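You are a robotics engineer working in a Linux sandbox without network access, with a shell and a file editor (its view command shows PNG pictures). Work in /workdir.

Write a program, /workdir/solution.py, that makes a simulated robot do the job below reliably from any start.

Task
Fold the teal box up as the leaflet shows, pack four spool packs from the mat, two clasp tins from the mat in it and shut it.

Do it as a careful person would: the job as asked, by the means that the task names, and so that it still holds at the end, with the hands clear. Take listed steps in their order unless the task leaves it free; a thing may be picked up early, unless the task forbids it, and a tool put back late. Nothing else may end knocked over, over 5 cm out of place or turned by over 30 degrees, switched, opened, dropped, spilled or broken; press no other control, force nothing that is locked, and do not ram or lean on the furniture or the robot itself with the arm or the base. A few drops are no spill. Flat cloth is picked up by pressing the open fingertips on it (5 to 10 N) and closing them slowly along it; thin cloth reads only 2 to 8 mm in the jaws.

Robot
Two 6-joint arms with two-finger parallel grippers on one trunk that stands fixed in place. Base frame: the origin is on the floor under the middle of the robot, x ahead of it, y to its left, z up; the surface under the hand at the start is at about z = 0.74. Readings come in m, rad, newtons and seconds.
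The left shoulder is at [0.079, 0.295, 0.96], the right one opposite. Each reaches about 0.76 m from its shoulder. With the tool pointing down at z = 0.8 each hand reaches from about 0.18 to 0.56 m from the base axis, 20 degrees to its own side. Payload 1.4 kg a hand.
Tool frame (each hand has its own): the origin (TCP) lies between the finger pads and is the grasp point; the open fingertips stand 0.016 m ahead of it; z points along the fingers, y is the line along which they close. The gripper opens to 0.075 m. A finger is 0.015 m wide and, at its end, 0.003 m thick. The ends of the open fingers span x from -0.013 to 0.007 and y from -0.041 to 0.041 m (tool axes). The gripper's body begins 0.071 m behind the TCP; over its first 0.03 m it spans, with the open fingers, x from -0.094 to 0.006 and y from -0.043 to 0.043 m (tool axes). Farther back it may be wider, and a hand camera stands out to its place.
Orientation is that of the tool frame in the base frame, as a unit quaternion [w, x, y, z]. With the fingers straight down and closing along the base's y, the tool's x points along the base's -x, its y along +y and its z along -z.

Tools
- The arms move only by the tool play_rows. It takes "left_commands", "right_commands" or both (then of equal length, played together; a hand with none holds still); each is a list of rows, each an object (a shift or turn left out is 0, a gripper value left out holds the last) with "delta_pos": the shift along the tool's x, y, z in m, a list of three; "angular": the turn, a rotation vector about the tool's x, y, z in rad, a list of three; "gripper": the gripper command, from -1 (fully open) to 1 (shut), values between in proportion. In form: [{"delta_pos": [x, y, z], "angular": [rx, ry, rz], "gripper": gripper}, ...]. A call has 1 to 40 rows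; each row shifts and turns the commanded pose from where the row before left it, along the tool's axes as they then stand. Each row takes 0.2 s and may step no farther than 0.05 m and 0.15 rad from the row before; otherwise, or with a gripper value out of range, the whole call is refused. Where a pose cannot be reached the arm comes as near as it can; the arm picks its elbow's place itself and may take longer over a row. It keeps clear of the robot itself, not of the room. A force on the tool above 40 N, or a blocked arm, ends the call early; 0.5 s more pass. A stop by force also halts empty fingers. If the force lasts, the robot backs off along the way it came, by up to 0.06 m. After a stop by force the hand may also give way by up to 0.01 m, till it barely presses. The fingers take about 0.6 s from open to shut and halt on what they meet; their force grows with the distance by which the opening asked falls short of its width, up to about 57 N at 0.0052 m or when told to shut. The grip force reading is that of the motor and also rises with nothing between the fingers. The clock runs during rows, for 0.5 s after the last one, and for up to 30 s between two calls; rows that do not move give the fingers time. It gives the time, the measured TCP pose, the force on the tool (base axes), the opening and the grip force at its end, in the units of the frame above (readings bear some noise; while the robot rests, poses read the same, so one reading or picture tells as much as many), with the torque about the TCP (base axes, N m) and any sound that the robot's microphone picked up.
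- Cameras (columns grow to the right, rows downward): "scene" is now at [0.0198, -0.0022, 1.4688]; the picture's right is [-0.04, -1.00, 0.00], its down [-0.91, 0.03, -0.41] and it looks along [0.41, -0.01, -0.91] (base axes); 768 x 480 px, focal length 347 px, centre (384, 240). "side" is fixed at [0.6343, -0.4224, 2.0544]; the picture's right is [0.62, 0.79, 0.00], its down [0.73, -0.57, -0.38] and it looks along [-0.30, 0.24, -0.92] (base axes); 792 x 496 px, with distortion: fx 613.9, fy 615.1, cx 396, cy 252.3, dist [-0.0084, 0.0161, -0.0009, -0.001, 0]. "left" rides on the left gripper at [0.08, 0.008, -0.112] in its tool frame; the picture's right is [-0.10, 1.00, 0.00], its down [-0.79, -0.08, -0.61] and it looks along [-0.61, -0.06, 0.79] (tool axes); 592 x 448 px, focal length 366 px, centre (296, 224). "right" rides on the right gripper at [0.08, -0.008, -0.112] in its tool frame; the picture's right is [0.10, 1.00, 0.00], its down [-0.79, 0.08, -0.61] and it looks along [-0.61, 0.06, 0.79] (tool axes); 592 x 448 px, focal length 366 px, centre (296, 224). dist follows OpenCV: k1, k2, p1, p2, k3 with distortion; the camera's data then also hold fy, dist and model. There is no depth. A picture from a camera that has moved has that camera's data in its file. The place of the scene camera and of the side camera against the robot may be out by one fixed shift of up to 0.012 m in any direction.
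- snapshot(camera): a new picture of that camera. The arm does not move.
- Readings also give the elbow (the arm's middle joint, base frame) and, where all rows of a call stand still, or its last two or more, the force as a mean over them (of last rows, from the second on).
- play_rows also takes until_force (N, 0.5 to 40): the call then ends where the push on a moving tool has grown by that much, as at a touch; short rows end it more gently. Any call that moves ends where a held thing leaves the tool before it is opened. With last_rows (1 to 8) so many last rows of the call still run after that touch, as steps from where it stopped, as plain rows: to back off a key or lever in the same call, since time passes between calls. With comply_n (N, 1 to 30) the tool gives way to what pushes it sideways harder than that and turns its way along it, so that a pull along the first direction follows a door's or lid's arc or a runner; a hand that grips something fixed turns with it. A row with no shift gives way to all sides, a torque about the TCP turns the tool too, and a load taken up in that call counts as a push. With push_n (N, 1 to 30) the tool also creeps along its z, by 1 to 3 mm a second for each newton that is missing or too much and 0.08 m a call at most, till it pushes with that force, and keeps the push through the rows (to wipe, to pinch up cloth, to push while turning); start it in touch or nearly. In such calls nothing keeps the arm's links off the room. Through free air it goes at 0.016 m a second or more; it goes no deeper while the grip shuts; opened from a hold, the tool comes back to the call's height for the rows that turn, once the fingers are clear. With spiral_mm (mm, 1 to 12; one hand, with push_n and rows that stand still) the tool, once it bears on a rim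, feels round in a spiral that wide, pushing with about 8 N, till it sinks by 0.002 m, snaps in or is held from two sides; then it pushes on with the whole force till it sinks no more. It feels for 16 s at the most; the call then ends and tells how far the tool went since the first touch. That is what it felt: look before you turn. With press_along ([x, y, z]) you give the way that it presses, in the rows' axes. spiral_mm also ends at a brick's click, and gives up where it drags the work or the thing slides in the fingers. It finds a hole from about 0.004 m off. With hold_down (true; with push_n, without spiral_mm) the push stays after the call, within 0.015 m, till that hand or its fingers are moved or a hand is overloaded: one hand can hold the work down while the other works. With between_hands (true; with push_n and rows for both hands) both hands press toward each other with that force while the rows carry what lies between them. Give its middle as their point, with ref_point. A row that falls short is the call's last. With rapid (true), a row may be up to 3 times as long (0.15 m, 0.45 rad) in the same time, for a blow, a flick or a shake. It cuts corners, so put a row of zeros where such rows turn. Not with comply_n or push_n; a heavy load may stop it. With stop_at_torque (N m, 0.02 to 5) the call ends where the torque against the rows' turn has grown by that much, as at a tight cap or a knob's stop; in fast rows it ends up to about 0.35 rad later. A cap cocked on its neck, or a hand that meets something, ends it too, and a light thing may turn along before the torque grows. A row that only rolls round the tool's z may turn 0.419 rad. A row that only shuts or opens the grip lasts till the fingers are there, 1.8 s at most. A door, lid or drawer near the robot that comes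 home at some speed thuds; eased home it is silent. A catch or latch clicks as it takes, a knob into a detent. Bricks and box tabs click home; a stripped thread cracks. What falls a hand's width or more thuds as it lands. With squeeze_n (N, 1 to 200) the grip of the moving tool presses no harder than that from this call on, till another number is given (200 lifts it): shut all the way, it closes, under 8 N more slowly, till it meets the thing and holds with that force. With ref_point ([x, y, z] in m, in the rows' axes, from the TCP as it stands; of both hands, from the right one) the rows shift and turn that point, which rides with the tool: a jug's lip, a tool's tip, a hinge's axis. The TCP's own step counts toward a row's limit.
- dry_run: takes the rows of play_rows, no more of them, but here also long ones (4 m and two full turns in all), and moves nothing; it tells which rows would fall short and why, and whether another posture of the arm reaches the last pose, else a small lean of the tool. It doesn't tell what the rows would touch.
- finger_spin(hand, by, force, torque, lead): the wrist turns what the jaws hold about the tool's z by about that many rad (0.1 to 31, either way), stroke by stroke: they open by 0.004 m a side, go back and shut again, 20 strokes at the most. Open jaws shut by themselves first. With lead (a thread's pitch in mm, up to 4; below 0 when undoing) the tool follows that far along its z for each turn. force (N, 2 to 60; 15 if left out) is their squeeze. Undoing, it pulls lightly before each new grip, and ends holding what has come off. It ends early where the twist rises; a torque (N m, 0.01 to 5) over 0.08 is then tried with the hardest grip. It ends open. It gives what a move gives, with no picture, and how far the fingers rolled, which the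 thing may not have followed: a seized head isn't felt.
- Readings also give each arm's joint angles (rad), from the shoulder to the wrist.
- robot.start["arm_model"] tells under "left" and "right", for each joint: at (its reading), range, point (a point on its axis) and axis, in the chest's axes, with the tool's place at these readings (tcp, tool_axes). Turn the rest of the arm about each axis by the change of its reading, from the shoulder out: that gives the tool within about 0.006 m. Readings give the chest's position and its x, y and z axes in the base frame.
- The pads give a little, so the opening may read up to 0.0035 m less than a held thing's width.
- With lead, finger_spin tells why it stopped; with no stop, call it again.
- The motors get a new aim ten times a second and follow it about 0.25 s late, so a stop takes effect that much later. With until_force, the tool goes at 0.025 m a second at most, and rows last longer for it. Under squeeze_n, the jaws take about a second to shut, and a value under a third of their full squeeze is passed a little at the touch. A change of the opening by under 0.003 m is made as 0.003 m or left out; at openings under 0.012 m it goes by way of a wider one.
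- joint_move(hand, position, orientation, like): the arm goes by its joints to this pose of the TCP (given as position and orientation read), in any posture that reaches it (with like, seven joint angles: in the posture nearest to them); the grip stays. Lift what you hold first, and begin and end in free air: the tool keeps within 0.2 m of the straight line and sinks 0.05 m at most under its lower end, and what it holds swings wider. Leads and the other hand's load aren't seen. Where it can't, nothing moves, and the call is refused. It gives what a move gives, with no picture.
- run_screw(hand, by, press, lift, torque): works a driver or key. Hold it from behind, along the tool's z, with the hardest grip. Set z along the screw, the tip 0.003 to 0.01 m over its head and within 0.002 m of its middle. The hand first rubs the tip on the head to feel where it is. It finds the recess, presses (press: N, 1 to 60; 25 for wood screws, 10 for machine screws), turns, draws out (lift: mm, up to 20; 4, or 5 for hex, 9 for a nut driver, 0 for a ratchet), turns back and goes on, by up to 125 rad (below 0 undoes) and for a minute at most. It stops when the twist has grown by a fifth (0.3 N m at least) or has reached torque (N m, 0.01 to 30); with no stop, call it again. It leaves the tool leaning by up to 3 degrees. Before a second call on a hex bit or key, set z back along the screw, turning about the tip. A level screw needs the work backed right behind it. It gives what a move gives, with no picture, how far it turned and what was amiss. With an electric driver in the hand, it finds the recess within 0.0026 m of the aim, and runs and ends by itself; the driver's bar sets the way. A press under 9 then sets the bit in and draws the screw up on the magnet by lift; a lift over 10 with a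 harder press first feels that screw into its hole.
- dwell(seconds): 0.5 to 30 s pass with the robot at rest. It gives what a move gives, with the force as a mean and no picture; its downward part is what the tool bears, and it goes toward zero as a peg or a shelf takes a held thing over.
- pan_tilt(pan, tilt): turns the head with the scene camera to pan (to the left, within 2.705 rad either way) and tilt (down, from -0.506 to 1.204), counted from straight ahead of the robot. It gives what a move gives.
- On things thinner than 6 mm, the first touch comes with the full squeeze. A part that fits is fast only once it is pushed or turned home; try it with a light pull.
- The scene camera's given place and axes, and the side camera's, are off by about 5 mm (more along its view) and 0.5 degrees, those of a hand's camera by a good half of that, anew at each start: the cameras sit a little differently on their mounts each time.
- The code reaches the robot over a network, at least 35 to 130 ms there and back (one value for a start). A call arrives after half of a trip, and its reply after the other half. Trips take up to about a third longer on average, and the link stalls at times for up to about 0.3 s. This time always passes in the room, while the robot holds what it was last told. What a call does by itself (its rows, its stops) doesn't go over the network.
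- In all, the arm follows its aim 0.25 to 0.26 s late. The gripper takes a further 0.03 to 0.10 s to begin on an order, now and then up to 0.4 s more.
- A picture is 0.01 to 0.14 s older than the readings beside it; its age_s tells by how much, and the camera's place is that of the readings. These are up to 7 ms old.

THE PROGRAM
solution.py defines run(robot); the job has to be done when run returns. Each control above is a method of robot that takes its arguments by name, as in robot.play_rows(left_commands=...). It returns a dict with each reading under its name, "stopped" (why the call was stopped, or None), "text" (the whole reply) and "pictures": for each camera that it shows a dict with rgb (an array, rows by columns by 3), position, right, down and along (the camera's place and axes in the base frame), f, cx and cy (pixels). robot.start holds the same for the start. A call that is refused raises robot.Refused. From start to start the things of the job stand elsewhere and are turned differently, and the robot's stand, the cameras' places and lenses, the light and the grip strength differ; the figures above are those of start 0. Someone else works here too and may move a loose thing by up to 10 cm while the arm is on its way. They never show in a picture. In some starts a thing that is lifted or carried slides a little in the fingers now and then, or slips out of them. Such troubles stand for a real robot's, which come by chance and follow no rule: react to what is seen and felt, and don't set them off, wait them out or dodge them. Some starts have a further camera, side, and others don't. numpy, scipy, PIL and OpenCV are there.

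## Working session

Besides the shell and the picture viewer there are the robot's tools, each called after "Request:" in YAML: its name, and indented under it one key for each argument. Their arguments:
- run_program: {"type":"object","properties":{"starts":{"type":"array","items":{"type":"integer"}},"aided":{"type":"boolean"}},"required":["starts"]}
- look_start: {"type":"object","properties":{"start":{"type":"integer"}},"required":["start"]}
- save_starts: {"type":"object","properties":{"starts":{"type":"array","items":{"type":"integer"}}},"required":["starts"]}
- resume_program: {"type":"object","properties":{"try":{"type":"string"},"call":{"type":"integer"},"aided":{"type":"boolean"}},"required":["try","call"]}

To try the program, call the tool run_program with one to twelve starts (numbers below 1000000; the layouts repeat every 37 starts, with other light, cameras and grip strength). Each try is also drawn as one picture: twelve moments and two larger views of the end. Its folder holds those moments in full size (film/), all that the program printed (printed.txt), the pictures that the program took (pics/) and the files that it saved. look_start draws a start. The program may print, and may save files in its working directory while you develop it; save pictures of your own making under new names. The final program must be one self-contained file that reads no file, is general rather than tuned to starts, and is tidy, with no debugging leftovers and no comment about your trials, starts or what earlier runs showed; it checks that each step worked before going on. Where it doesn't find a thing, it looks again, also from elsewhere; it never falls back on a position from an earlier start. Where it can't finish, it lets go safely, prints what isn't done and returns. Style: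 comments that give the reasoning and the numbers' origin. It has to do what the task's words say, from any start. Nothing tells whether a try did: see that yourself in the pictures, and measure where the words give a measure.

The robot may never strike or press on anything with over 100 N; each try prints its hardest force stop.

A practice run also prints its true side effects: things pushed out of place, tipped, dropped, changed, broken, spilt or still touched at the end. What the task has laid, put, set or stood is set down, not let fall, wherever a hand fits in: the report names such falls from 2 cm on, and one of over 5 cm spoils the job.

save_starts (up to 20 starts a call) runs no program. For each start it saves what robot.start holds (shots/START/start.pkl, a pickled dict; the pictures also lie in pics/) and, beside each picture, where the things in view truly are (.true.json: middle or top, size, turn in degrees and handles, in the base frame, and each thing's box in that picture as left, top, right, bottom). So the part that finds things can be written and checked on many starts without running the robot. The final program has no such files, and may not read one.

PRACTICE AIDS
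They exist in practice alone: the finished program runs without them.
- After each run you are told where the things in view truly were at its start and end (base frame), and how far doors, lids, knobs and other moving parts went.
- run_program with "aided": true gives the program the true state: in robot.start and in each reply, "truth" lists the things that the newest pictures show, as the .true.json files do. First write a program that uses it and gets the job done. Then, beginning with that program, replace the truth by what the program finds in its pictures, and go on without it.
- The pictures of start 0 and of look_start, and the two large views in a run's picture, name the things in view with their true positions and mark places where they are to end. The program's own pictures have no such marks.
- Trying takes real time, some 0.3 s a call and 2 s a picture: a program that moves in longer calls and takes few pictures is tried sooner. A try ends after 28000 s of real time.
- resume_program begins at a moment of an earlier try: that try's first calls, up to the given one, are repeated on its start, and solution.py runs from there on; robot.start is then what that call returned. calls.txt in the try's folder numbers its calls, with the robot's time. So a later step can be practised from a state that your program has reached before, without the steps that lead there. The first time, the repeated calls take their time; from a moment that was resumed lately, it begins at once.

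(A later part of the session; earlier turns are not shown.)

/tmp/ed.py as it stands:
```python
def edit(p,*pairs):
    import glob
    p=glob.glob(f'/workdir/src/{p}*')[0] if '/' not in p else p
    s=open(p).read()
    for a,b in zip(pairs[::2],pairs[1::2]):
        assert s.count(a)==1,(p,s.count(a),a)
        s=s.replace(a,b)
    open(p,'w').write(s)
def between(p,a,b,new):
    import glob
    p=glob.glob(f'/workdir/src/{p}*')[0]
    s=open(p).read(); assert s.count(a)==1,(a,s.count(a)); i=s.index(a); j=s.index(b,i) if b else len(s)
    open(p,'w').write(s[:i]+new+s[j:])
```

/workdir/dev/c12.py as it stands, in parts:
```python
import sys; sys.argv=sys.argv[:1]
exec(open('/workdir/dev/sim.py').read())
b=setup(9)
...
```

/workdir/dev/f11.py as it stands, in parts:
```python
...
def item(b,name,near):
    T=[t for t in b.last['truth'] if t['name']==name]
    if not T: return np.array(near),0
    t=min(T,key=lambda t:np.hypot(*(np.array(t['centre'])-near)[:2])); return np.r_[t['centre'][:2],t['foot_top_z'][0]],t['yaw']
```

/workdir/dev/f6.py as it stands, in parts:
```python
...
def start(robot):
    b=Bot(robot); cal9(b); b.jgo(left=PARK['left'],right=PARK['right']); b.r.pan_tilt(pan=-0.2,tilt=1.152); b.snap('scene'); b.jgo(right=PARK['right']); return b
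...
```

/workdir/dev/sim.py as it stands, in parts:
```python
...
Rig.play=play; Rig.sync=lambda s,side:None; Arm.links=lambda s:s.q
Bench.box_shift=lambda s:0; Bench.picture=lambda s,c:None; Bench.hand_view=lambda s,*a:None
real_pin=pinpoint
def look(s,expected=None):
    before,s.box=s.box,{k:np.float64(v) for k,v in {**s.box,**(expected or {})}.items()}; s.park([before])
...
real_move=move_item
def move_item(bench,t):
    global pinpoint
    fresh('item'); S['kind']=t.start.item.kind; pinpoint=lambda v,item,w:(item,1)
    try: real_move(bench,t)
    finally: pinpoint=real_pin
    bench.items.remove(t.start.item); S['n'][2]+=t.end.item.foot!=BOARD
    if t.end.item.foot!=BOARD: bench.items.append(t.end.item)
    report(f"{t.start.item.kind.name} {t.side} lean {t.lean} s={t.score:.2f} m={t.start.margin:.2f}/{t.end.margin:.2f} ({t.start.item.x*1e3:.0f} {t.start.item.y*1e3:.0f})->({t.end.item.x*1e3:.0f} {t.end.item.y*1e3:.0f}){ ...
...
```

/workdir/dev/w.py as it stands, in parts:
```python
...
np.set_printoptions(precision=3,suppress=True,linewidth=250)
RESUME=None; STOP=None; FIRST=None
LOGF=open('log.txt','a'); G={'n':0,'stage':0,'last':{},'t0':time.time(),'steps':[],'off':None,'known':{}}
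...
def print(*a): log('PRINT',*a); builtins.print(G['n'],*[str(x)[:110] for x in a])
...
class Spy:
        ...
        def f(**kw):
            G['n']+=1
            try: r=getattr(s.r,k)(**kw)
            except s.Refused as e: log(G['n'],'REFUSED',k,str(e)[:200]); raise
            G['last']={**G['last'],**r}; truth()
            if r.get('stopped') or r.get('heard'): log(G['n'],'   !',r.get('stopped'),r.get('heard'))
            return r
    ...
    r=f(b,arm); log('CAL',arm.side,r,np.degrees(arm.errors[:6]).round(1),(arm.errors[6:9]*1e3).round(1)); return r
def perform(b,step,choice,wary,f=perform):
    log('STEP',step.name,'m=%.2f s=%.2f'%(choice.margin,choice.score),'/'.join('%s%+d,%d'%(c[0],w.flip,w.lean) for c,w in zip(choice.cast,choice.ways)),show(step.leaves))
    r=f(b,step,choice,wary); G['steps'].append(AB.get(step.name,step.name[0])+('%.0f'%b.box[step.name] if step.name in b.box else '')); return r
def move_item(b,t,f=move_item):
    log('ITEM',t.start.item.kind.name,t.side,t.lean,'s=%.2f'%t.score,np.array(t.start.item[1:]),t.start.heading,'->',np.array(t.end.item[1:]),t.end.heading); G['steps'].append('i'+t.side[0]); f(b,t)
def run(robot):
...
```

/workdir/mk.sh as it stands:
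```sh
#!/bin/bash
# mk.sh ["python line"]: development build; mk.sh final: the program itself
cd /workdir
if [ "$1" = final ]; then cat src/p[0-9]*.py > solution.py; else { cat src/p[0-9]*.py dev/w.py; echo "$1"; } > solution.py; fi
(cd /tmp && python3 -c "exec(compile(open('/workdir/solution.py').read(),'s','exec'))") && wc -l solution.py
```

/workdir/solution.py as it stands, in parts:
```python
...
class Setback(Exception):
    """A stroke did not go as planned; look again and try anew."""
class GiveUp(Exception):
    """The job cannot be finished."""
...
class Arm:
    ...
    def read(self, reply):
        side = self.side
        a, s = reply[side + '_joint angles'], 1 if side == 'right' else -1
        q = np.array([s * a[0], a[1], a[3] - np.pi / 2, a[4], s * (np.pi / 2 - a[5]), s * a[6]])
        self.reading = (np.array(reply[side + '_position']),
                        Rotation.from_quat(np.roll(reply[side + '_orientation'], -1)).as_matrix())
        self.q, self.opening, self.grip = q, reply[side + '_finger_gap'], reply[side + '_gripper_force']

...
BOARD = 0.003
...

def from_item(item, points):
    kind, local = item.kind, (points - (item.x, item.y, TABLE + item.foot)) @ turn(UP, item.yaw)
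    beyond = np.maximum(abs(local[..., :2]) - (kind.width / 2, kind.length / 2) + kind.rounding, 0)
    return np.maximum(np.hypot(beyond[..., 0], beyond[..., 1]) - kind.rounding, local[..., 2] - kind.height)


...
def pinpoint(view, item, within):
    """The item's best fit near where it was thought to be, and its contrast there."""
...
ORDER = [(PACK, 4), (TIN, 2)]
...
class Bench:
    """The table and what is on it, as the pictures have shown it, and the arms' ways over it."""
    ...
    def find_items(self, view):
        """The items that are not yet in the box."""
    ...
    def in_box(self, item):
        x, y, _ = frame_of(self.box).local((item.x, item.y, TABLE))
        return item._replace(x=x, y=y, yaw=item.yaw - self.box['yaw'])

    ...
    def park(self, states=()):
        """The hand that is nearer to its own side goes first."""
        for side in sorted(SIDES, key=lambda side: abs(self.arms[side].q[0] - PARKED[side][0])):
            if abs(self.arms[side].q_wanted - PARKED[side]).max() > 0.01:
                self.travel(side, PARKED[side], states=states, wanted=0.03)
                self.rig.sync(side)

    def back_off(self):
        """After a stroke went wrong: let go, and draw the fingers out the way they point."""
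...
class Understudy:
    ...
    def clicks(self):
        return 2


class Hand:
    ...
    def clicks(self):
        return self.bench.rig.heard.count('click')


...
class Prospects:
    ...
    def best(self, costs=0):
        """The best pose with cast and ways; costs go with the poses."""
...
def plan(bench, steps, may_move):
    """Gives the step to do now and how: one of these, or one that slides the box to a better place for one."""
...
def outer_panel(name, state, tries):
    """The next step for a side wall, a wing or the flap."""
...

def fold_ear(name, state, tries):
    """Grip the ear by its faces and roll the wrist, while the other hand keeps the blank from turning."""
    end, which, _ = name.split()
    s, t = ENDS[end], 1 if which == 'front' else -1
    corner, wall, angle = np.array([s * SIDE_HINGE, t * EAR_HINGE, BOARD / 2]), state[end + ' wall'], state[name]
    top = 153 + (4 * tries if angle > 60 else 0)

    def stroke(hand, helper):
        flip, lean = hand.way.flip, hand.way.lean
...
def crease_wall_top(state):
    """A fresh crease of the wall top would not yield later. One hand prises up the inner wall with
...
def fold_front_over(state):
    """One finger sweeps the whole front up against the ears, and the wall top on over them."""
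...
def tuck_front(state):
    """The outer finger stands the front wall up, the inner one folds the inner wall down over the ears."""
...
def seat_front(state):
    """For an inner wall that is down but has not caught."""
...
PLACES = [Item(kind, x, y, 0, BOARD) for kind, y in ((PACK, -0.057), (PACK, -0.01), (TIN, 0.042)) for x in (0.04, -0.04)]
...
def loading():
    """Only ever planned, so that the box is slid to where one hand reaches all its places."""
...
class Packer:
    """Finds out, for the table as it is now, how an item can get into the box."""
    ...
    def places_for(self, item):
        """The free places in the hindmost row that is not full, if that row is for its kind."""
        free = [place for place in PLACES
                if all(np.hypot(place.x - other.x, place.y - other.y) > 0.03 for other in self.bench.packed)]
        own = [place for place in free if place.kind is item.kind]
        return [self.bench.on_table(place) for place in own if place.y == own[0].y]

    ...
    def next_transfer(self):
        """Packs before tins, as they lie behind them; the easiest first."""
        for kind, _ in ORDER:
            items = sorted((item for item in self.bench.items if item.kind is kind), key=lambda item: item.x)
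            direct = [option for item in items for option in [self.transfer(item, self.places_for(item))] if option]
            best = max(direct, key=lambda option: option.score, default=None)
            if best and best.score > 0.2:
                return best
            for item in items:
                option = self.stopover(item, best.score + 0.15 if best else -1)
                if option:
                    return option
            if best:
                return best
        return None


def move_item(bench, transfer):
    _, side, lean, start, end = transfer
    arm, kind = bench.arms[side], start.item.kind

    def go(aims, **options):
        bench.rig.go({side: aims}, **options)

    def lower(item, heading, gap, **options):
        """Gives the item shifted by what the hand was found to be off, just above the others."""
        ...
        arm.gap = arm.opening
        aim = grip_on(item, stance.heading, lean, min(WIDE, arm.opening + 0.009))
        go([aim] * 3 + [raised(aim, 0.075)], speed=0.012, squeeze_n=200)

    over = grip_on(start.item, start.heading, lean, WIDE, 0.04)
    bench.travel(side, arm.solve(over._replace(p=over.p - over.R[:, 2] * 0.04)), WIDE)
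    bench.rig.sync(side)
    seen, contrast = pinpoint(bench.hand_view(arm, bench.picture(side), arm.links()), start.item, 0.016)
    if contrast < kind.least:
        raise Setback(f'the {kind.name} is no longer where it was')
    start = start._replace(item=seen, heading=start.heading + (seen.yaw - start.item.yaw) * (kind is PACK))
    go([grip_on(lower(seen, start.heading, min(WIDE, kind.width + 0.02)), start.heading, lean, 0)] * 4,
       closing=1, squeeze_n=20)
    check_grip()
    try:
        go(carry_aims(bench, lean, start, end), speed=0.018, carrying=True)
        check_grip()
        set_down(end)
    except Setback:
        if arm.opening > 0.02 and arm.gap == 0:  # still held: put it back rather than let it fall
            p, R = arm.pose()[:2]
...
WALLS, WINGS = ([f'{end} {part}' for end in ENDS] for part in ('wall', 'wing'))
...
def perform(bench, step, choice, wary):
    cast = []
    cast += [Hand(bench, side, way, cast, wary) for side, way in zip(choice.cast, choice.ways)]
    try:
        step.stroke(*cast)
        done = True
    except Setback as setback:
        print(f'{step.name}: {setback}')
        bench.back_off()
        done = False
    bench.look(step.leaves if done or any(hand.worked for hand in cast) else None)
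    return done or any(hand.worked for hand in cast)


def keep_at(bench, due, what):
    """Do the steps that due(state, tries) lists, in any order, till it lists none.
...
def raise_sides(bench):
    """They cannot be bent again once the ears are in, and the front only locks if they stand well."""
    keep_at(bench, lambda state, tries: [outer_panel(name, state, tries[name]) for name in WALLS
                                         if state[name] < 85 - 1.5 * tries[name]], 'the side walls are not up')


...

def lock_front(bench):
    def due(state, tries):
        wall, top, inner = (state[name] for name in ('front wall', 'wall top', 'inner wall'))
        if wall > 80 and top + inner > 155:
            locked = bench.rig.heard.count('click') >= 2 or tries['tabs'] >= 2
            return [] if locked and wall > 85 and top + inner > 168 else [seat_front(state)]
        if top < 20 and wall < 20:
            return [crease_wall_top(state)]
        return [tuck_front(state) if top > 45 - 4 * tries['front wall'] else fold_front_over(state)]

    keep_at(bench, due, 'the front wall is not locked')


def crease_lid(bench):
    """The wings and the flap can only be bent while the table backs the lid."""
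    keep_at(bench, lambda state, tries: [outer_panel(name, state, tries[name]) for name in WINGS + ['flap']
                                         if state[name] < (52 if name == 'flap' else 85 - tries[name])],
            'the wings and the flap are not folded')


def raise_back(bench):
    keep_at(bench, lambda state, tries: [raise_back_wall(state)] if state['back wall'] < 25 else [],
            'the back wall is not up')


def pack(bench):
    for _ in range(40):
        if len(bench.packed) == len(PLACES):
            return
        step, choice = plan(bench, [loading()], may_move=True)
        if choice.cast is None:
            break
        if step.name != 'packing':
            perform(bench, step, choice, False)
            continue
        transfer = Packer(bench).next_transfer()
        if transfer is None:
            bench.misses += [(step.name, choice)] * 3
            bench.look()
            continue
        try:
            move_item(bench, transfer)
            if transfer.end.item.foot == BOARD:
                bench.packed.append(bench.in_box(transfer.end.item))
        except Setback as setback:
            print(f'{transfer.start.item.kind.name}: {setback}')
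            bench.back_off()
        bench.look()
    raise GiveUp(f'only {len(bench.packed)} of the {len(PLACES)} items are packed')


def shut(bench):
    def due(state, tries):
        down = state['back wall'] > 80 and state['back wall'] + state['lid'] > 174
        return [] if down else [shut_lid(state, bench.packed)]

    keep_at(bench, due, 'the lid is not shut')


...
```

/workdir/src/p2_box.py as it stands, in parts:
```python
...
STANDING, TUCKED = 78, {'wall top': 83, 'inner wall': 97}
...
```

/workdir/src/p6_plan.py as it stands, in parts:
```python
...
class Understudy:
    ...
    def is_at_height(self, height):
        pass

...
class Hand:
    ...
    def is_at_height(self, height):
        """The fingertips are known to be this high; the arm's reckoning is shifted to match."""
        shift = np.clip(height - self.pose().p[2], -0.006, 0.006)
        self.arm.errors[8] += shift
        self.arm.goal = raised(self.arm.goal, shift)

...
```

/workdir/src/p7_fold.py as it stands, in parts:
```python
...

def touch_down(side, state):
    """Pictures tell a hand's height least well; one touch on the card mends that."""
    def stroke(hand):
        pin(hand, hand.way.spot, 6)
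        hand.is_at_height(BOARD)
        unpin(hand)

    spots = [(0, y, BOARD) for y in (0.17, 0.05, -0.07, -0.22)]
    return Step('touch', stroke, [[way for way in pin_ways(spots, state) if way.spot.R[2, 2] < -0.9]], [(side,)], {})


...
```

```bash
cd /workdir; cat src/p6*
```

```text
# ------------------------------------------------------------------- planning

# A step is a stroke for one or two hands, written in the box's frame. ways lists for each hand how
# it may stand to the work, casts which arms may take the parts, leaves the state it is to leave.
Step = namedtuple('Step', 'name stroke ways casts leaves')
# cost: how much less a way is liked; flip: which way along a hinge the camera points.
Way = namedtuple('Way', 'cost flip lean spot', defaults=(1, 0, None))
Choice = namedtuple('Choice', 'score margin pose cast ways')
EITHER_HAND, EITHER_WAY_ROUND = [('right',), ('left',)], [('right', 'left'), ('left', 'right')]


class Understudy:
    """Stands in for a hand while a stroke is planned: it notes each aim and always gets there."""

    def __init__(self, way, cast, script):
        self.way, self.cast, self.script, self.aim = way, cast, script, None

    def come(self, aim):
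        self.go([aim])

    def go(self, aims, partner=None, **_):
        if partner:
            self.cast[self is self.cast[0]].go([partner])
        for aim in aims:
            self.aim = aim._replace(gap=self.aim.gap) if aim.gap is None else aim
            self.script.append([hand.aim for hand in self.cast])

    def pose(self):
        return self.aim

    def relax(self):
        pass

    def is_at_height(self, height):
        pass

    def clicks(self):
        return 2


class Hand:
    """A hand at work on the box; its aims and poses are in the box's frame."""

    def __init__(self, bench, side, way, cast, wary):
        self.bench, self.arm, self.way, self.cast, self.wary = bench, bench.arms[side], way, cast, wary
        self.frame, self.aim, self.worked = frame_of(bench.box), None, False

    def come(self, aim):
        self.bench.travel(self.arm.side, self.arm.solve(self.frame.outward(aim)), aim.gap)
        self.bench.rig.sync(self.arm.side)
        first, self.aim = not any(hand.aim for hand in self.cast), aim
        if first and self.wary and self.bench.box_shift() > 0.012:
            raise Setback('the box seems to have been moved')

    def go(self, aims, partner=None, **options):
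        """partner: an aim for the other hand, reached at the same time."""
        self.worked = True
        moves = {self: aims, self.cast[self is self.cast[0]]: [partner]} if partner else {self: aims}
        self.bench.rig.go({hand.arm.side: [self.frame.outward(aim) for aim in own] for hand, own in moves.items()},
                          **options)
        for hand, own in moves.items():
            hand.aim = own[-1]

    def pose(self):
        return self.frame.inward(self.arm.pose())

    def relax(self):
        """End a squeeze: the next opening counts from where the jaws are."""
        self.arm.gap = self.arm.opening

    def is_at_height(self, height):
        """The fingertips are known to be this high; the arm's reckoning is shifted to match."""
        shift = np.clip(height - self.pose().p[2], -0.006, 0.006)
        self.arm.errors[8] += shift
        self.arm.goal = raised(self.arm.goal, shift)

    def clicks(self):
        return self.bench.rig.heard.count('click')


def rehearse(step, ways):
    """The stroke as a list of moments, each with the aim of every hand (None while it is parked)."""
    cast, script = [], []
    cast += [Understudy(way, cast, script) for way in ways]
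    step.stroke(*cast)
    return script


def key_moments(script):
    def differ(a, b):
        if a is None or b is None:
            return a is not b
        return np.linalg.norm(a.p - b.p) > 0.012 or abs(a.R - b.R).max() > 0.1 or abs(a.push - b.push).max() > 4

    keys = [0]
    for k, moment in enumerate(script):
        if any(map(differ, moment, script[keys[-1]])):
            keys.append(k)
    return keys


def placed(points, poses):
    """Points of the box's frame in the base frame, for an array of box poses (x, y, yaw)."""
    turns = Rotation.from_rotvec(np.radians(poses[:, 2:]) * UP).as_matrix()
    return np.c_[poses[:, :2], np.full(len(poses), TABLE)][:, None] + points @ turns.transpose(0, 2, 1), turns


# A margin of 1 is ample: 0.12 rad to the joints' limits, 0.015 m of room, 0.02 m to the table's edge.

def rate_hand(bench, arm, aims, poses):
    """For each pose of the box: the hand's margin, and a cost if its springs are too soft for a push."""
    aims = list({id(aim): aim for aim in aims if aim}.values())
    p, turns = placed(np.array([aim.p for aim in aims]), poses)
    q = arm.rough(p, turns[:, None] @ np.array([aim.R for aim in aims]))
    margins, costs = joint_slack(q).min(axis=1) / 0.12, np.zeros(len(poses))
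    within = margins > 0
    if within.any():
        hulls = np.array([hull(aim.gap) for aim in aims])
        balls = placed(np.vstack([aim.p + own[:, :3] @ aim.R.T for aim, own in zip(aims, hulls)]), poses[within])[0]
        room = (bench.room(balls) - hulls[..., 3].ravel()).min(axis=1)
        margins[within] = np.minimum(margins[within], room / 0.015)
        # Fingertips that touch down or press need the table under them.
        feet = [tip for aim in aims for s in (-0.5, 0.5) for tip in [aim.p + aim.R[:, 1] * aim.gap * s]
                if tip[2] < 0.005 or aim.push[2] < -2.5]
        if feet:
            footing = bench.footing(placed(np.array(feet), poses[within])[0]).min(axis=1)
            margins[within] = np.minimum(margins[within], footing / 0.02)
    within, hard = margins > 0, [k for k, aim in enumerate(aims) if np.linalg.norm(aim.push[:3]) > 2]
    if within.any():
        q = q[within]
        if hard:
            pushes = np.array([aims[k].push for k in hard]).reshape(-1, 3) @ turns[within].transpose(0, 2, 1)
            windup, share = strain(arm.side, q[:, hard] + arm.errors[:6], pushes.reshape(-1, len(hard), 6))
            costs[within] = np.clip(1.5 * (share.max(axis=1) - 0.9), 0, 0.8)
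            q[:, hard] += windup
        margins[within] = np.minimum(margins[within], body_room(arm.side, q, hulls).min(axis=1) / 0.01)
    return margins, costs


def box_margins(bench, poses):
    """The box has to lie on the table, clear of the robot, the mat, the items and the leaflet."""
    points = box_points(bench.box)
    corners = cv2.convexHull(points[:, :2].astype(np.float32))[:, 0]
    rim = surface_grid(corners, 0.03)
    rim = placed(rim[[cv2.pointPolygonTest(corners, p[:2].tolist(), True) < 0.002 for p in rim]], poses)[0]
    weight = placed(points.mean(axis=0)[None], poses)[0][:, 0]
    # Its walls are too high to pass under the robot's platform, whose place in the pictures may be 0.012 out.
    room = np.min([bench.room(rim), bench.from_mat(rim), rim[..., 0] - BODY_FRONT - 0.008], axis=0)
    return np.minimum(room.min(axis=1) / 0.015, (weight[:, 0] - bench.edge - 0.035) / 0.02)


def arms_margin(one, other):
    """Of two arms' balls at the same moments; the robot keeps their commanded poses apart."""
    return min([apart(a, b) for own, others in zip(one, other) if own and others for a, b in zip(own, others)],
               default=1) / 0.02


def worth(margin):
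    return np.minimum(margin, 1) + 0.15 * np.clip(margin - 1, 0, 1)


def pose_of(state):
    return np.array([state['x'], state['y'], state['yaw']])


def remoteness(poses, pose):
    """A degree of turn counts like 0.003 m."""
    return np.linalg.norm((poses - pose) * (1, 1, 0.003), axis=-1)


class Prospects:
    """How well a step can be done with the box at each of some poses; limits: the box's own margins."""

    def __init__(self, bench, step, poses, limits=9):
        self.bench, self.step, self.poses = bench, step, poses
        usual = [ways[0] for ways in step.ways]
        keys = key_moments(rehearse(step, usual))
        self.parts = [[[script[k][role] for k in keys] for way in ways
                       for script in [rehearse(step, usual[:role] + [way] + usual[role + 1:])]]
                      for role, ways in enumerate(step.ways)]
        # ratings[cast][role][way] holds margins and costs; bounds leave out that the arms may be in each other's way.
        self.ratings, self.bounds = [[] for _ in step.casts], np.full((len(step.casts), len(poses)), np.inf)
        for cast, ratings, bound in zip(step.casts, self.ratings, self.bounds):
            for side, ways, part in zip(cast, step.ways, self.parts):
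                rating, useful = np.zeros((len(ways), 2, len(poses))), bound > -1
                for way, aims, own in zip(ways, part, rating) if useful.any() else ():
                    own[:, useful] = rate_hand(bench, bench.arms[side], aims, poses[useful])
                    own[0] = np.minimum(own[0], limits)
                    own[1] += way.cost + self.grudge(side, way) * (not ratings)
                ratings.append(rating)
                merits = np.where(rating[:, 0] > 0, worth(rating[:, 0]) - rating[:, 1], -np.inf)
                bound[:] = np.minimum(bound, merits.max(axis=0))

    def grudge(self, side, way):
        """Where the step has failed, it is better done another way, and in the end somewhere else."""
        return sum((remoteness(self.poses, miss.pose) < 0.05) * (0.3 if (miss.cast[0], miss.ways[0].flip) == (side, way.flip) else 0.1)
                   for name, miss in self.bench.misses if name == self.step.name)

    def bodies(self, side, aims, pose):
        """The arm's balls at each moment, as commanded and as it truly stands."""
        arm, frame, found = self.bench.arms[side], Frame(*pose), {None: None}
        for aim in aims:
            if aim and id(aim) not in found:
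                p, R, _, push = frame.outward(aim)
                q = arm.rough(p, R)
                found[id(aim)] = arm_balls(side, q + strain(side, q, push)[0]), arm_balls(side, q + arm.errors[:6])
        return [found[aim and id(aim)] for aim in aims]

    def best(self, costs=0):
        """The best pose with cast and ways; costs go with the poses."""
        step, bounds = self.step, self.bounds - costs
        best = Choice(-np.inf, -9, None, None, None)
        for flat in np.argsort(-bounds.ravel())[:60]:
            c, n = divmod(flat, len(self.poses))
            if bounds[c, n] <= best.score + 0.02:
                break
            cast, pose = step.casts[c], self.poses[n]
            ranked = [sorted(((margin, cost, w) for w, (margin, cost) in enumerate(rating[..., n]) if margin > 0),
                             key=lambda pick: pick[1] - worth(pick[0]))[:count]
                      for rating, count in zip(self.ratings[c], (3, 24))]
            bodies = [{w: self.bodies(side, part[w], pose) for *_, w in own}
                      for side, part, own in zip(cast, self.parts, ranked) if len(cast) > 1]
            for margins, own_costs, chosen in (zip(*picks) for picks in product(*ranked)):
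                margin, cost = min(margins), sum(own_costs) + self.bounds[c, n] - bounds[c, n]
                if bodies and worth(margin) - cost > best.score:
                    margin = min(margin, arms_margin(*(own[w] for own, w in zip(bodies, chosen))))
                if margin > 0 and worth(margin) - cost > best.score:
                    best = Choice(worth(margin) - cost, margin, pose, cast, [own[w] for own, w in zip(step.ways, chosen)])
        return best


def destinations(bench):
    """Poses that the box may be slid to, their margins, and whether one slide takes it there."""
    here = pose_of(bench.box)
    mover = slide(bench.box, here)
    yaws = np.arange(-64, 65, 8) if mover.name == 'carry' else here[2:]
    poses = np.vstack([here, *product(np.arange(bench.edge + 0.05, 0.6, 0.015), np.arange(-0.44, 0.03, 0.025), yaws)])
    room = box_margins(bench, poses)
    kept = np.r_[True, room[1:] > 0.3]
    poses, room = poses[kept], room[kept]
    # The way there has to be clear, and one grip has to reach both its ends.
    passing = np.min([box_margins(bench, here + (poses - here) * k) for k in (0.3, 0.6)], axis=0)
    grips = np.array([rate_hand(bench, bench.arms[side], [aim for aim, in rehearse(mover, [way])], poses)[0]
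                      for side in SIDES for way in mover.ways[0]])
    direct = (np.minimum(grips, grips[:, :1]).max(axis=0) > 0.25) & (passing > min(room[0], 0.2) - 0.1)
    return poses[1:], room[1:], direct[1:]


def plan(bench, steps, may_move):
    """Gives the step to do now and how: one of these, or one that slides the box to a better place for one."""
    here = pose_of(bench.box)
    staying = sorted(((step, Prospects(bench, step, here[None]).best()) for step in steps), key=lambda pair: -pair[1].score)
    best = staying[0][1]
    if best.score > 0.55 or not may_move:
        return staying[0]
    poses, room, direct = destinations(bench)
    for step, _ in staying if direct.any() else ():
        prospects = Prospects(bench, step, poses, room + 0.3)
        costs = 0.25 + 0.6 * remoteness(poses, here) + 0.3 * ~direct + abs(poses[:, 2]) / 800
        # A place that serves other steps as well saves a slide.
        good = np.argsort(costs - prospects.bounds.max(axis=0))[:200]
        for other in steps:
            if other is not step:
                costs[good] -= 0.1 * np.clip(Prospects(bench, other, poses[good]).bounds.max(axis=0) / 0.7, 0, 1)
        best = max(best, prospects.best(costs), key=lambda choice: choice.score)
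        if best.score > 0.45:
            break
    if best is staying[0][1]:
        return staying[0]
    mover = slide(bench.box, poses[direct][remoteness(poses[direct], best.pose).argmin()])
    return mover, Prospects(bench, mover, here[None]).best()
```

```bash
cd /workdir; sed -n 60,330p src/p1*; grep -n "STANDING\|TUCKED" src/*
```

```text
    windup = (push[..., None, :] @ jacobian(side, q, TIP))[..., 0, :] * (1 / STIFFNESS + FLEX)
    lag = (jacobian(side, q) @ windup[..., None]).reshape(*q.shape[:-1], 2, 3)
    share = (np.linalg.norm(lag, axis=-1) / (0.088, 0.29)).max(axis=-1)
    return windup / np.maximum(share, 1)[..., None], share


def inverse(side, p, R):
    """Joint angles (elbow up) for any array of TCP poses; NaN where out of reach."""
    w = p - R @ TCP_FROM_WRIST - SHOULDER[side]
    q1 = np.arctan2(w[..., 1], w[..., 0])
    c, s = np.cos(q1), np.sin(q1)
    (yx, yy, yz), (zx, zy, zz) = ((c * R[..., 0, k] + s * R[..., 1, k], c * R[..., 1, k] - s * R[..., 0, k],
                                   R[..., 2, k]) for k in (1, 2))
    q5 = np.arcsin(np.clip(zy, -1, 1))
    pitch = (np.arctan2(-zz, zx) + np.pi / 2) % (2 * np.pi) - np.pi / 2
    c, s = np.cos(pitch), np.sin(pitch)
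    q6 = np.arctan2(s * yx + c * yz, np.cos(q5) * yy - np.sin(q5) * (c * yx - s * yz))
    out, up = np.hypot(w[..., 0], w[..., 1]) - 0.02 - WRIST * c, w[..., 2] + WRIST * s
    span = np.hypot(out, up)
    cosine = (UPPER_ARM ** 2 + span ** 2 - FOREARM @ FOREARM) / (2 * UPPER_ARM * span)
    q2 = np.arctan2(out, up) - np.arccos(np.where(abs(cosine) <= 1, cosine, np.nan))
    fore = np.arctan2(UPPER_ARM * np.cos(q2) - up, out - UPPER_ARM * np.sin(q2)) + np.arctan2(FOREARM[2], FOREARM[0])
    return np.stack([q1, q2, fore - q2, pitch - fore, q5, q6], axis=-1)


def joint_slack(q):
    """How far the nearest joint is from its limit; -1 where out of reach."""
    slack = np.minimum(np.minimum(q - Q_LOW, Q_HIGH - q).min(axis=-1), q[..., 2] - ELBOW_LIMIT)
    return np.nan_to_num(slack, nan=-1)


def gravity(side, q):
    """Torque of the arm's own weight on each joint."""
    _, R, joints, axes = forward(side, q)
    middles = np.vstack([(joints[1:4] + joints[2:5]) / 2, joints[4], joints[4] + R[:, 2] * 0.07])
    torques = np.zeros(6)
    for j in range(1, 6):
        moment = LINK_WEIGHTS[j - 1:] @ (middles[j - 1:] - joints[j])
        torques[j] = axes[j, 1] * moment[0] - axes[j, 0] * moment[1]
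    return torques


def hand_balls(gap):
    """Balls (x, y, z from the fingertips, radius) that fill the hand, by the task's measures."""
    balls = [(x, s * (gap / 2 + 0.002 + 0.01 * k), -0.004 - 0.083 * k, 0.004 + 0.008 * k)
             for s in (-1, 1) for k in np.linspace(0, 1, 5) for x in (0.003, -0.003 - 0.04 * k, -0.009 - 0.075 * k)]
    balls += [(x, y, z, 0.018) for x in (-0.078, -0.044, -0.01) for y in (-0.035, 0, 0.035) for z in (-0.104, -0.135)]
    return np.array(balls + [(0.08, 0, -0.13, 0.024), (0.04, 0, -0.135, 0.014), (-0.044, 0, -0.18, 0.045)])


def hull(gap):
    """Only the outermost balls, for quick checks: both fingers' edges, the body's corners, camera and wrist."""
    return np.array([(x, s * (gap / 2 + y), z, r) for s in (-1, 1) for x, y, z, r in (
        (0, 0.002, -0.004, 0.004), (-0.045, 0.007, -0.046, 0.008), (-0.084, 0.012, -0.087, 0.012))]
        + [(x, y, -0.1, 0.018) for x in (-0.078, -0.01) for y in (-0.04, 0.04)]
        + [(0.08, 0, -0.13, 0.024), (-0.044, 0, -0.18, 0.045)])


def from_body(points):
    """Distance from the robot's own body, as dry_run shows it: a platform ahead of it, and both shoulders."""
    x, y, z = np.moveaxis(points, -1, 0)
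    return np.minimum(np.maximum(x - BODY_FRONT, abs(z - 0.828) - 0.029),
                      np.sqrt((x - 0.06) ** 2 + (abs(y) - 0.3) ** 2 + (z - 0.955) ** 2) - 0.07)


def body_room(side, q, balls):
    """The robot refuses postures in which the hand, as commanded, comes near its body (known to 0.006)."""
    p, R = forward(side, q)[:2]
    centres = (p + R[..., 2] * TIP)[..., None, :] + balls[..., :3] @ R.swapaxes(-1, -2)
    return (from_body(centres) - balls[..., 3]).min(axis=-1) - 0.006


def arm_balls(side, q):
    """Balls (centres, radii) round hand and forearm, sized to where dry_run keeps the arms apart."""
    p, R, joints, axes = forward(side, q)
    rods = [(p + R @ a, p + R @ b, r) for a, b, r in (
        ((0, 0, 0), (-0.03, 0, -0.07), 0.008), ((-0.044, -0.04, -0.136), (-0.044, 0.04, -0.136), 0.015),
        ((-0.072, 0, -0.09), (-0.016, 0, -0.09), 0.018), ((-0.044, 0, -0.11), -TCP_FROM_WRIST, 0.025),
        ((0.08, 0, -0.115), (0, 0, -0.13), 0.012))]
    rods += [(joints[3], joints[4], 0.041), (joints[2], joints[3], 0.047), (joints[3], joints[3], 0.053),
             (joints[4] - axes[4] * 0.009, joints[4] + axes[4] * 0.065, 0.034)]
    return np.vstack([np.linspace(a, b, 7) for a, b, _ in rods]), np.repeat([r for *_, r in rods], 7)


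def apart(one, other):
    """Room between two sets of balls."""
    return (cdist(one[0], other[0]) - one[1][:, None] - other[1]).min()


class Arm:
    """One arm: where its fingertips truly are, and the rows that bring them to an aim."""

    def __init__(self, side, reply):
        self.side = side
        # Found by calibration: joint offsets, a shift of the hand, turn and shift of its camera.
        self.errors = np.zeros(15)
        self.read(reply)
        self.gap = self.opening
        self.settle()

    def read(self, reply):
        side = self.side
        a, s = reply[side + '_joint angles'], 1 if side == 'right' else -1
        q = np.array([s * a[0], a[1], a[3] - np.pi / 2, a[4], s * (np.pi / 2 - a[5]), s * a[6]])
        self.reading = (np.array(reply[side + '_position']),
                        Rotation.from_quat(np.roll(reply[side + '_orientation'], -1)).as_matrix())
        self.q, self.opening, self.grip = q, reply[side + '_finger_gap'], reply[side + '_gripper_force']

    def settle(self):
        """At the start and after a stop, the commanded pose is the measured one."""
        self.commanded = self.reading
        self.q_wanted, self.q_sent = self.q.copy(), self.q.copy()
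        self.heading, self.push = np.zeros(6), NO_PUSH
        self.goal = self.pose()

    def true_angles(self, q, errors=None):
        errors = self.errors if errors is None else errors
        q = q + errors[:6] + SAG * gravity(self.side, q)
        J = jacobian(self.side, q)
        return q + J.T @ np.linalg.solve(J @ J.T + np.eye(6) * 1e-4, wrench(errors[6:9]))

    def tips_at(self, q, errors=None):
        p, R = forward(self.side, self.true_angles(q, errors))[:2]
        return Aim(p + R[:, 2] * TIP, R)

    def links(self):
        """The read angles less what play and flex take: the links trail the motors."""
        lag = self.q_sent - self.q
        return self.q - PLAY * np.tanh(lag / 0.005) - FLEX * STIFFNESS * lag

    def pose(self):
        return self.tips_at(self.links())._replace(gap=self.opening)

    def lens_at(self, q, errors=None):
        """Place and axes of the hand camera."""
        errors = self.errors if errors is None else errors
        p, R = self.tips_at(q, errors)[:2]
        return (p + R @ (LENS_PLACE[self.side] + errors[12:] - UP * TIP),
                R @ LENS_AXES[self.side] @ spin(errors[9:12]))

    def rough(self, p, R):
        """Joint angles for arrays of fingertip poses, good enough for planning."""
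        return inverse(self.side, p - self.errors[6:9] - R[..., 2] * TIP, R) - self.errors[:6] - SAG * 0.5

    def solve(self, aim):
        q = self.rough(aim.p, aim.R)
        if joint_slack(q) < -0.1:
            raise Setback(f'the {self.side} hand cannot reach {aim.p.round(3)}')
        for _ in range(2):
            p, R = self.tips_at(q)[:2]
            miss = wrench(aim.p - p, rotvec(aim.R @ R.T))
            q = q + np.linalg.solve(jacobian(self.side, q + self.errors[:6], TIP), miss)
        return np.clip(q, Q_LOW, Q_HIGH)

    def row(self, q, gap, push):
        """The next row: the wanted angles, plus the friction band, plus the springs' wind-up."""
        side = self.side
        windup = strain(side, self.true_angles(q), push)[0] if push.any() else np.zeros(6)
        self.heading = np.clip(self.heading + (q - self.q_wanted) / 0.003, -1, 1)
        self.q_wanted, self.gap, self.push = q, gap, push
        weight = gravity(side, q)
        band = (BAND + BAND_PER_LOAD * abs(weight - windup * STIFFNESS)) * self.heading
        if push.any():  # the friction is read as force too, and the sum has to stay well short of the 40 N stop
            friction = np.linalg.solve(jacobian(side, q).T, band * STIFFNESS)[:3]
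            band *= next((k for k in (1, 0.8, 0.6, 0.4, 0.2) if np.linalg.norm(push[:3] + friction * k) < 31), 0)
        beyond = band * (1 + FLEX * STIFFNESS) + PLAY * self.heading - DROOP * weight + windup
        self.q_sent = np.clip(q + beyond, Q_LOW, Q_HIGH)
        (p0, R0), (p, R) = self.commanded, forward(side, self.q_sent)[:2]
        shift, twist = R0.T @ (p - p0), rotvec(R0.T @ R)
        excess = max(1, np.linalg.norm(shift) / 0.0495, np.linalg.norm(twist) / 0.148)  # a row's limits
        shift, twist = (shift / excess).round(4), (twist / excess).round(4)
        self.commanded = (p0 + R0 @ shift, R0 @ spin(twist))
        return {'delta_pos': shift.tolist(), 'angular': twist.tolist(),
                'gripper': float(np.clip(1 - 2 * gap / WIDE, -1, 1))}

    def steps(self, aims, speed, turning, closing):
        """Straight lines through the aims, as one (angles, opening, push) a row."""
        last, steps = self.goal._replace(gap=self.gap, push=self.push), []
        for aim in aims:
            aim = aim._replace(gap=last.gap if aim.gap is None else aim.gap)
            twist = rotvec(last.R.T @ aim.R)
            # A push is built up gently, by 3 N and an eighth of the lag allowed a row at most.
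            more = aim.push - last.push
            rows = max(np.linalg.norm(aim.p - last.p) / speed, np.linalg.norm(twist) / turning, 1,
                       abs(aim.gap - last.gap) / closing, np.linalg.norm(more[:3]) / 3,
                       strain(self.side, self.q_wanted, more)[1] * 8)
            for k in np.linspace(0, 1, int(np.ceil(rows - 1e-6)) + 1)[1:]:
                q = self.solve(Aim(last.p + (aim.p - last.p) * k, last.R @ spin(twist * k)))
                steps.append((q, last.gap + (aim.gap - last.gap) * k, last.push + (aim.push - last.push) * k))
            last = aim
        return steps + steps[-1:], last


class Rig:
    """Both arms and the calls that move them."""

    def __init__(self, robot):
        self.robot, self.heard = robot, ''
        self.arms = {side: Arm(side, robot.start) for side in SIDES}

    def take(self, reply):
        for arm in self.arms.values():
            arm.read(reply)
        self.heard += str(reply.get('heard') or '')

    def play(self, steps, carrying=False, **options):
        """Play each arm's steps together; the shorter list holds its last one."""
        done, count, lost = 0, max(map(len, steps.values())), 0
        while done < count:
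            rows = {side + '_commands': [self.arms[side].row(*own[min(k, len(own) - 1)])
                                         for k in range(done, min(count, done + 40))] for side, own in steps.items()}
            reply = self.robot.play_rows(**rows, **options)
            self.take(reply)
            stopped = str(reply['stopped'] or '')
            pushing = any(arm.push.any() for arm in self.arms.values())
            if lost < 3 and ('held thing' in stopped and not carrying or 'blocked' in stopped and pushing):
                # Card that gives way in the jaws is reported like a lost thing, a soft arm that pushes like a
                # blocked one. The stop takes the push off both hands: wind them up again and go on from that row.
                for side, arm in self.arms.items():
                    arm.commanded = arm.reading
                    steps.setdefault(side, [(arm.q_wanted, arm.gap, arm.push)])
                done = min(count - 1, done + next((int(w) for w in stopped.split() if w.isdigit()), 1))
                count, lost = max(count, done + 3), lost + 1
                continue
            if stopped:
                for arm in self.arms.values():
                    arm.settle()
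                raise Setback(stopped)
            short = [key for key in reply if 'out of reach' in key]
            if short:
                for side, arm in self.arms.items():
                    arm.settle()
                    self.sync(side)
                raise Setback(f'{short[0]}: {reply[short[0]]}')
            done += 40

    def go(self, aims, speed=0.015, turning=0.09, closing=0.006, **options):
        """Take each named hand straight through its aims; the rates are per row (0.2 s)."""
        plans = {side: self.arms[side].steps(own, speed, turning, closing) for side, own in aims.items()}
        for side, (_, last) in plans.items():
            self.arms[side].goal = last
        self.play({side: steps for side, (steps, _) in plans.items()}, **options)

    def swing(self, routes, gap=None):
        """Take each named arm by its joints through a list of postures."""
        steps = {}
        for side, route in routes.items():
            arm = self.arms[side]
            last, steps[side] = arm.q_wanted, []
            for q in route:
                move = np.linalg.norm((jacobian(side, (q + last) / 2) @ (q - last)).reshape(2, 3), axis=1)
                count = int(max(move[0] / 0.025, move[1] / 0.09, abs(q - last).max() / 0.12)) + 2
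                steps[side] += [(between, arm.gap if gap is None else gap, NO_PUSH)
                                for between in np.linspace(last, q, count + 1)[1:]]
                last = q
            steps[side].append(steps[side][-1])
            arm.goal = arm.tips_at(last)
        self.play(steps)

    def sync(self, side):
        """Rows are relative, so small errors add up; a joint move sets the command outright."""
        p, R = self.arms[side].commanded
        quaternion = np.roll(Rotation.from_matrix(R).as_quat(), 1)
        try:
            self.take(self.robot.joint_move(hand=side, position=p.tolist(), orientation=quaternion.tolist()))
        except self.robot.Refused:
            pass  # the command stays as the rows left it

src/p2_box.py:53:STANDING, TUCKED = 78, {'wall top': 83, 'inner wall': 97}
src/p3_view.py:188:                      for a in range(0, 75, 9) for b in range(0, 130, 10)] + [{'front wall': 90, **TUCKED}])
src/p3_view.py:195:    if state['front wall'] > STANDING:  # then the inner wall hardly shows, but it can only be down
src/p3_view.py:196:        state, spreads = {**state, **TUCKED}, {name: spread for name, spread in spreads.items() if name not in TUCKED}
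src/p7_fold.py:401:    return Step('inner wall', stroke, [FRONT_WAYS, BRACE_WAYS], LEFT_AND_RIGHT, {'front wall': 90, **TUCKED})
src/p7_fold.py:413:    return Step('tabs', stroke, [ways], EITHER_HAND, {'front wall': 90, **TUCKED})
```

```bash
cd /workdir; ls runs | sed 's/_.*//' | sort | uniq -c | sort -k1 -n | tail -8; for r in $(ls runs | sed 's/_.*//' | sort | uniq -c | awk '$1>=6{print $2}' | tail -3); do for d in runs/${r}_*; do echo $d $(stat -c %y $d/printed.txt | cut -c12-19) $(ls -t --time-style=+%T -l $d | tail -1 | awk '{print $6,$7}') $(tail -1 $d/calls.txt | cut -c1-50); done; done
```

```text
      1 101
      1 103
      2 005
      4 095
      4 098
      4 099
      4 102
      8 097
runs/097_start0 15:05:06 00:00:00 film.png 66 152.1 s play_rows
runs/097_start13 15:04:32 00:00:00 film.png 66 151.3 s play_rows
runs/097_start16 15:04:29 00:00:00 film.png 66 146.0 s play_rows
runs/097_start23 15:04:30 00:00:00 film.png 67 149.0 s play_rows
runs/097_start26 15:04:27 00:00:00 film.png 65 146.2 s play_rows
runs/097_start29 15:05:03 00:00:00 film.png 66 146.3 s play_rows
runs/097_start7 15:04:58 00:00:00 film.png 65 143.3 s play_rows
runs/097_start9 15:05:06 00:00:00 film.png 66 148.7 s play_rows
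```

```bash
cd /workdir; for d in runs/097_* runs/098_*; do echo $d $(stat -c %y $d/printed.txt | cut -c12-19) $(tail -1 $d/printed.txt | cut -c1-120); done; ls -l --time-style=full-iso runs/096*/printed.txt runs/095*/printed.txt | awk '{print $7,$9}'; grep -h "LOOK" runs/097_start0/log.txt | tail -2 | cut -c1-200; grep -h "LOOK" runs/097_start13/log.txt | tail -2| cut -c1-200; grep -A2 "LOOK" runs/102_start4/log.txt | tail -12 | cut -c1-260
```

```text
runs/097_start0 15:05:06 right 235 27
runs/097_start13 15:04:32 right 435 30
runs/097_start16 15:04:29 right 456 31
runs/097_start23 15:04:30 right 384 32
runs/097_start26 15:04:27 right 446 36
runs/097_start29 15:05:03 right 490 32
runs/097_start7 15:04:58 right 449 32
runs/097_start9 15:05:06 right 372 33
runs/098_start0 15:47:39 fW3 fW15 fW21 fW-21 fW-20 fW-17 fW-17 nW2 nW18 fW-15 | [374 -157 -25] fW=-15 nW=18 ffe=13 fbe=14 nbe=-2 FW=-2 wt=6 BW=-2
runs/098_start13 15:41:41 nW5 nW21 | [471 -238 -21] nW=21 327s
runs/098_start26 15:42:01 d nW3 nW19 | [505 -385 18] nW=19 FW=-2 wt=2 347s
runs/098_start9 15:44:03 fW0 fW0 fW0 fW-0 fW1 fW-0 | [364 -162 4] ffe=2 nfe=-4 fbe=2 nbe=-3 wt=-3 470s
14:44:22.449296738 runs/095_start20/printed.txt
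14:44:23.385551428 runs/095_start26/printed.txt
14:44:19.824186637 runs/095_start3/printed.txt
14:44:22.564186752 runs/095_start9/printed.txt
14:52:58.580208517 runs/096_start9/printed.txt
--
1035 LOOK [281 -269 31] fW=92 nW=89 ffe=86 nfe=92 fbe=89 nbe=87 FW=92 wt=91 iw=92 BW=32 fl=52 fg=87 ng=88 | err [1 -0 -0] fW=2 ffe=-3 nfe=2 nbe=2 FW=2 wt=3 BW=-4 lid=3 ng=2 | items 1 5 ov 0.98 16s/3953s
   est [('c', 506, 214, 86)]
   true [('s', 39, -56, 3, 0, 0), ('s', -42, -61, 3, 0, 0), ('s', 40, -11, 3, -1, 0), ('s', -44, -7, 3, 0, 0), ('c', 40, 35, 3, -54, 0), ('c', 437, 298, 5, 55, 0)]
--
1044 LOOK [281 -270 31] fW=92 nW=89 ffe=87 nfe=92 fbe=89 nbe=87 FW=92 wt=91 iw=92 BW=32 fl=52 fg=87 ng=88 | err [1 -0 0] fW=2 ffe=-3 nfe=2 nbe=2 FW=2 wt=3 BW=-4 lid=3 | items 1 5 ov 0.98 16s/3993s
   est [('c', 506, 214, 86)]
   true [('s', 39, -56, 3, 0, 0), ('s', -42, -61, 3, 0, 0), ('s', 40, -11, 3, -1, 0), ('s', -44, -7, 3, 0, 0), ('c', 40, 35, 3, -54, 0), ('c', 437, 298, 5, 55, 0)]
--
1053 LOOK [281 -270 31] fW=91 nW=90 ffe=87 nfe=92 fbe=89 nbe=87 FW=92 wt=91 iw=92 BW=32 fl=52 fg=87 ng=88 | err [0 -0 0] ffe=-3 nfe=2 nbe=2 FW=2 wt=3 BW=-4 lid=3 ng=2 | items 1 5 ov 0.98 16s/4032s
   est [('c', 506, 214, 86)]
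   true [('s', 39, -56, 3, 0, 0), ('s', -42, -61, 3, 0, 0), ('s', 40, -11, 3, -1, 0), ('s', -44, -7, 3, 0, 0), ('c', 40, 35, 3, -54, 0), ('c', 437, 298, 5, 55, 0)]grep: runs/097_start0/log.txt: No such file or directory
grep: runs/097_start13/log.txt: No such file or directory
```

```bash
cd /workdir; cat > /tmp/e1.py <<'EOF'
exec(open('/tmp/ed.py').read())
between('p7','def touch_down(','def fold_ear(','')
between('p6',"    def is_at_height(self, height):\n        pass","    def clicks(self):\n        return 2",'')
between('p6','    def is_at_height(self, height):',"    def clicks(self):\n        return self.bench",'')
edit('p8','if best and best.score > 0.2:','if best and best.score > 0.45:',
 'def move_item(bench, transfer):','def move_item(bench, transfer, wary):',
 """    if contrast < kind.least:
        raise Setback(f'the {kind.name} is no longer where it was')
""","""    if contrast < kind.least:
        if wary:
            raise Setback(f'the {kind.name} seems to have been moved')
        seen = start.item  # the head camera has just found it there again; it shows badly from this side
""")
edit('p9','if state[name] < 85 - 1.5 * tries[name]]','if state[name] < 83 - 2.5 * tries[name]]')
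between('p9','def lock_front(','def raise_back(','''def lock_front(bench):
    def due(state, tries):
        wall, top = state['front wall'], state['wall top'] + state['inner wall']
        if wall > STANDING:  # it springs back unless a tab has caught; each of the two clicks as it does
            return [] if bench.rig.heard.count('click') >= 2 or tries['tabs'] >= 3 else [seat_front(state)]
        if top < 20 and wall < 20:
            return [crease_wall_top(state)]
        return [tuck_front(state) if wall > 30 and top > 50 - 3 * tries['front wall'] else fold_front_over(state)]

    keep_at(bench, due, 'the front wall is not locked')


def crease_lid(bench):
    """The wings and the flap can only be bent while the table backs the lid. The flap comes last,
    as a hand at work on a wing may brush it."""
    def due(state, tries):
        wings = [name for name in WINGS if state[name] < 85 - tries[name]]
        return [outer_panel(name, state, tries[name]) for name in wings or ['flap'] * bool(state['flap'] < 52)]

    keep_at(bench, due, 'the wings and the flap are not folded')


''')
between('p9','def pack(','def shut(','''def arrived(bench, view, place, laid):
    """An item is seen on its place, or it was laid there, out of sight, and shows nowhere else."""
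    kind = place.kind
    own = [item for item in bench.items if item.kind is kind]
    plain = sum(pinpoint(view, item, 0.004)[1] > 1.5 * kind.least for item in own)
    return (any(distance(bench.in_box(item), place) < 0.015 for item in own)
            or laid and plain + sum(item.kind is kind for item in bench.packed) < dict(ORDER)[kind])


def pack(bench):
    wary = True
    for _ in range(40):
        if len(bench.packed) == len(PLACES):
            return
        step, choice = plan(bench, [loading()], may_move=True)
        if choice.cast is None:
            break
        if step.name != 'packing':
            perform(bench, step, choice, False)
            continue
        transfer = Packer(bench).next_transfer()
        if transfer is None:
            bench.misses += [(step.name, choice)] * 3
            bench.look()
            continue
        place, laid = bench.in_box(transfer.end.item), True
        try:
            move_item(bench, transfer, wary)
        except Setback as setback:
            print(f'{place.kind.name}: {setback}')
            bench.back_off()
            laid = False
        view = bench.look()
        wary = all(distance(item, transfer.start.item) > 0.005 for item in bench.items)
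        if place.foot == BOARD and arrived(bench, view, place, laid):
            bench.packed.append(place)
            bench.find_items(view)
    raise GiveUp(f'only {len(bench.packed)} of the {len(PLACES)} items are packed')


''')
edit('p9',"state['back wall'] + state['lid'] > 174","state['back wall'] + state['lid'] > 177 - tries['lid']",
"""        bench.back_off()
        print(f'Not done""","""        bench.back_off()
        if bench.box:
            bench.park()
        print(f'Not done""")
edit('p4','def from_item(item, points):','''def distance(item, other):
    return np.hypot(item.x - other.x, item.y - other.y)


def from_item(item, points):''')
edit('p8','''        free = [place for place in PLACES
                if all(np.hypot(place.x - other.x, place.y - other.y) > 0.03 for other in self.bench.packed)]
''','''        free = [place for place in PLACES if all(distance(place, other) > 0.03 for other in self.bench.packed)]
''')
edit('/workdir/dev/w.py','def move_item(b,t,f=move_item):','def move_item(b,t,wary,f=move_item):',"G['steps'].append('i'+t.side[0]); f(b,t)","G['steps'].append('i'+t.side[0]); f(b,t,wary)",
 "def perform(b,step,choice,wary,f=perform):\n","def perform(b,step,choice,wary,f=perform):\n    if time.time()-G['t0']>CAP: raise GiveUp('time cap')\n",
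 "def move_item(b,t,wary,f=move_item):\n","def move_item(b,t,wary,f=move_item):\n    if time.time()-G['t0']>CAP+300: raise GiveUp('time cap')\n",
 "RESUME=None; STOP=None; FIRST=None","RESUME=None; STOP=None; FIRST=None; CAP=4200")
edit('/workdir/dev/sim.py','def move_item(bench,t):','def move_item(bench,t,wary):','real_move(bench,t)','real_move(bench,t,wary)',
 "Bench.box_shift=","Bench.find_items=lambda s,v:None; arrived=lambda b,v,p,l:l; Bench.box_shift=")
EOF
python3 /tmp/e1.py; grep -n "Kind = \|hash" src/p4*; ./mk.sh ""; python3 -c "
import re
s=open('/workdir/solution.py').read()
print([ (i+1,len(l)) for i,l in enumerate(s.split('\n')[:2290]) if len(l)>125])"
```

```text
33:Kind = namedtuple('Kind', 'name width length height rounding feature high low least')
2398 solution.py
[(1348, 135)]
```

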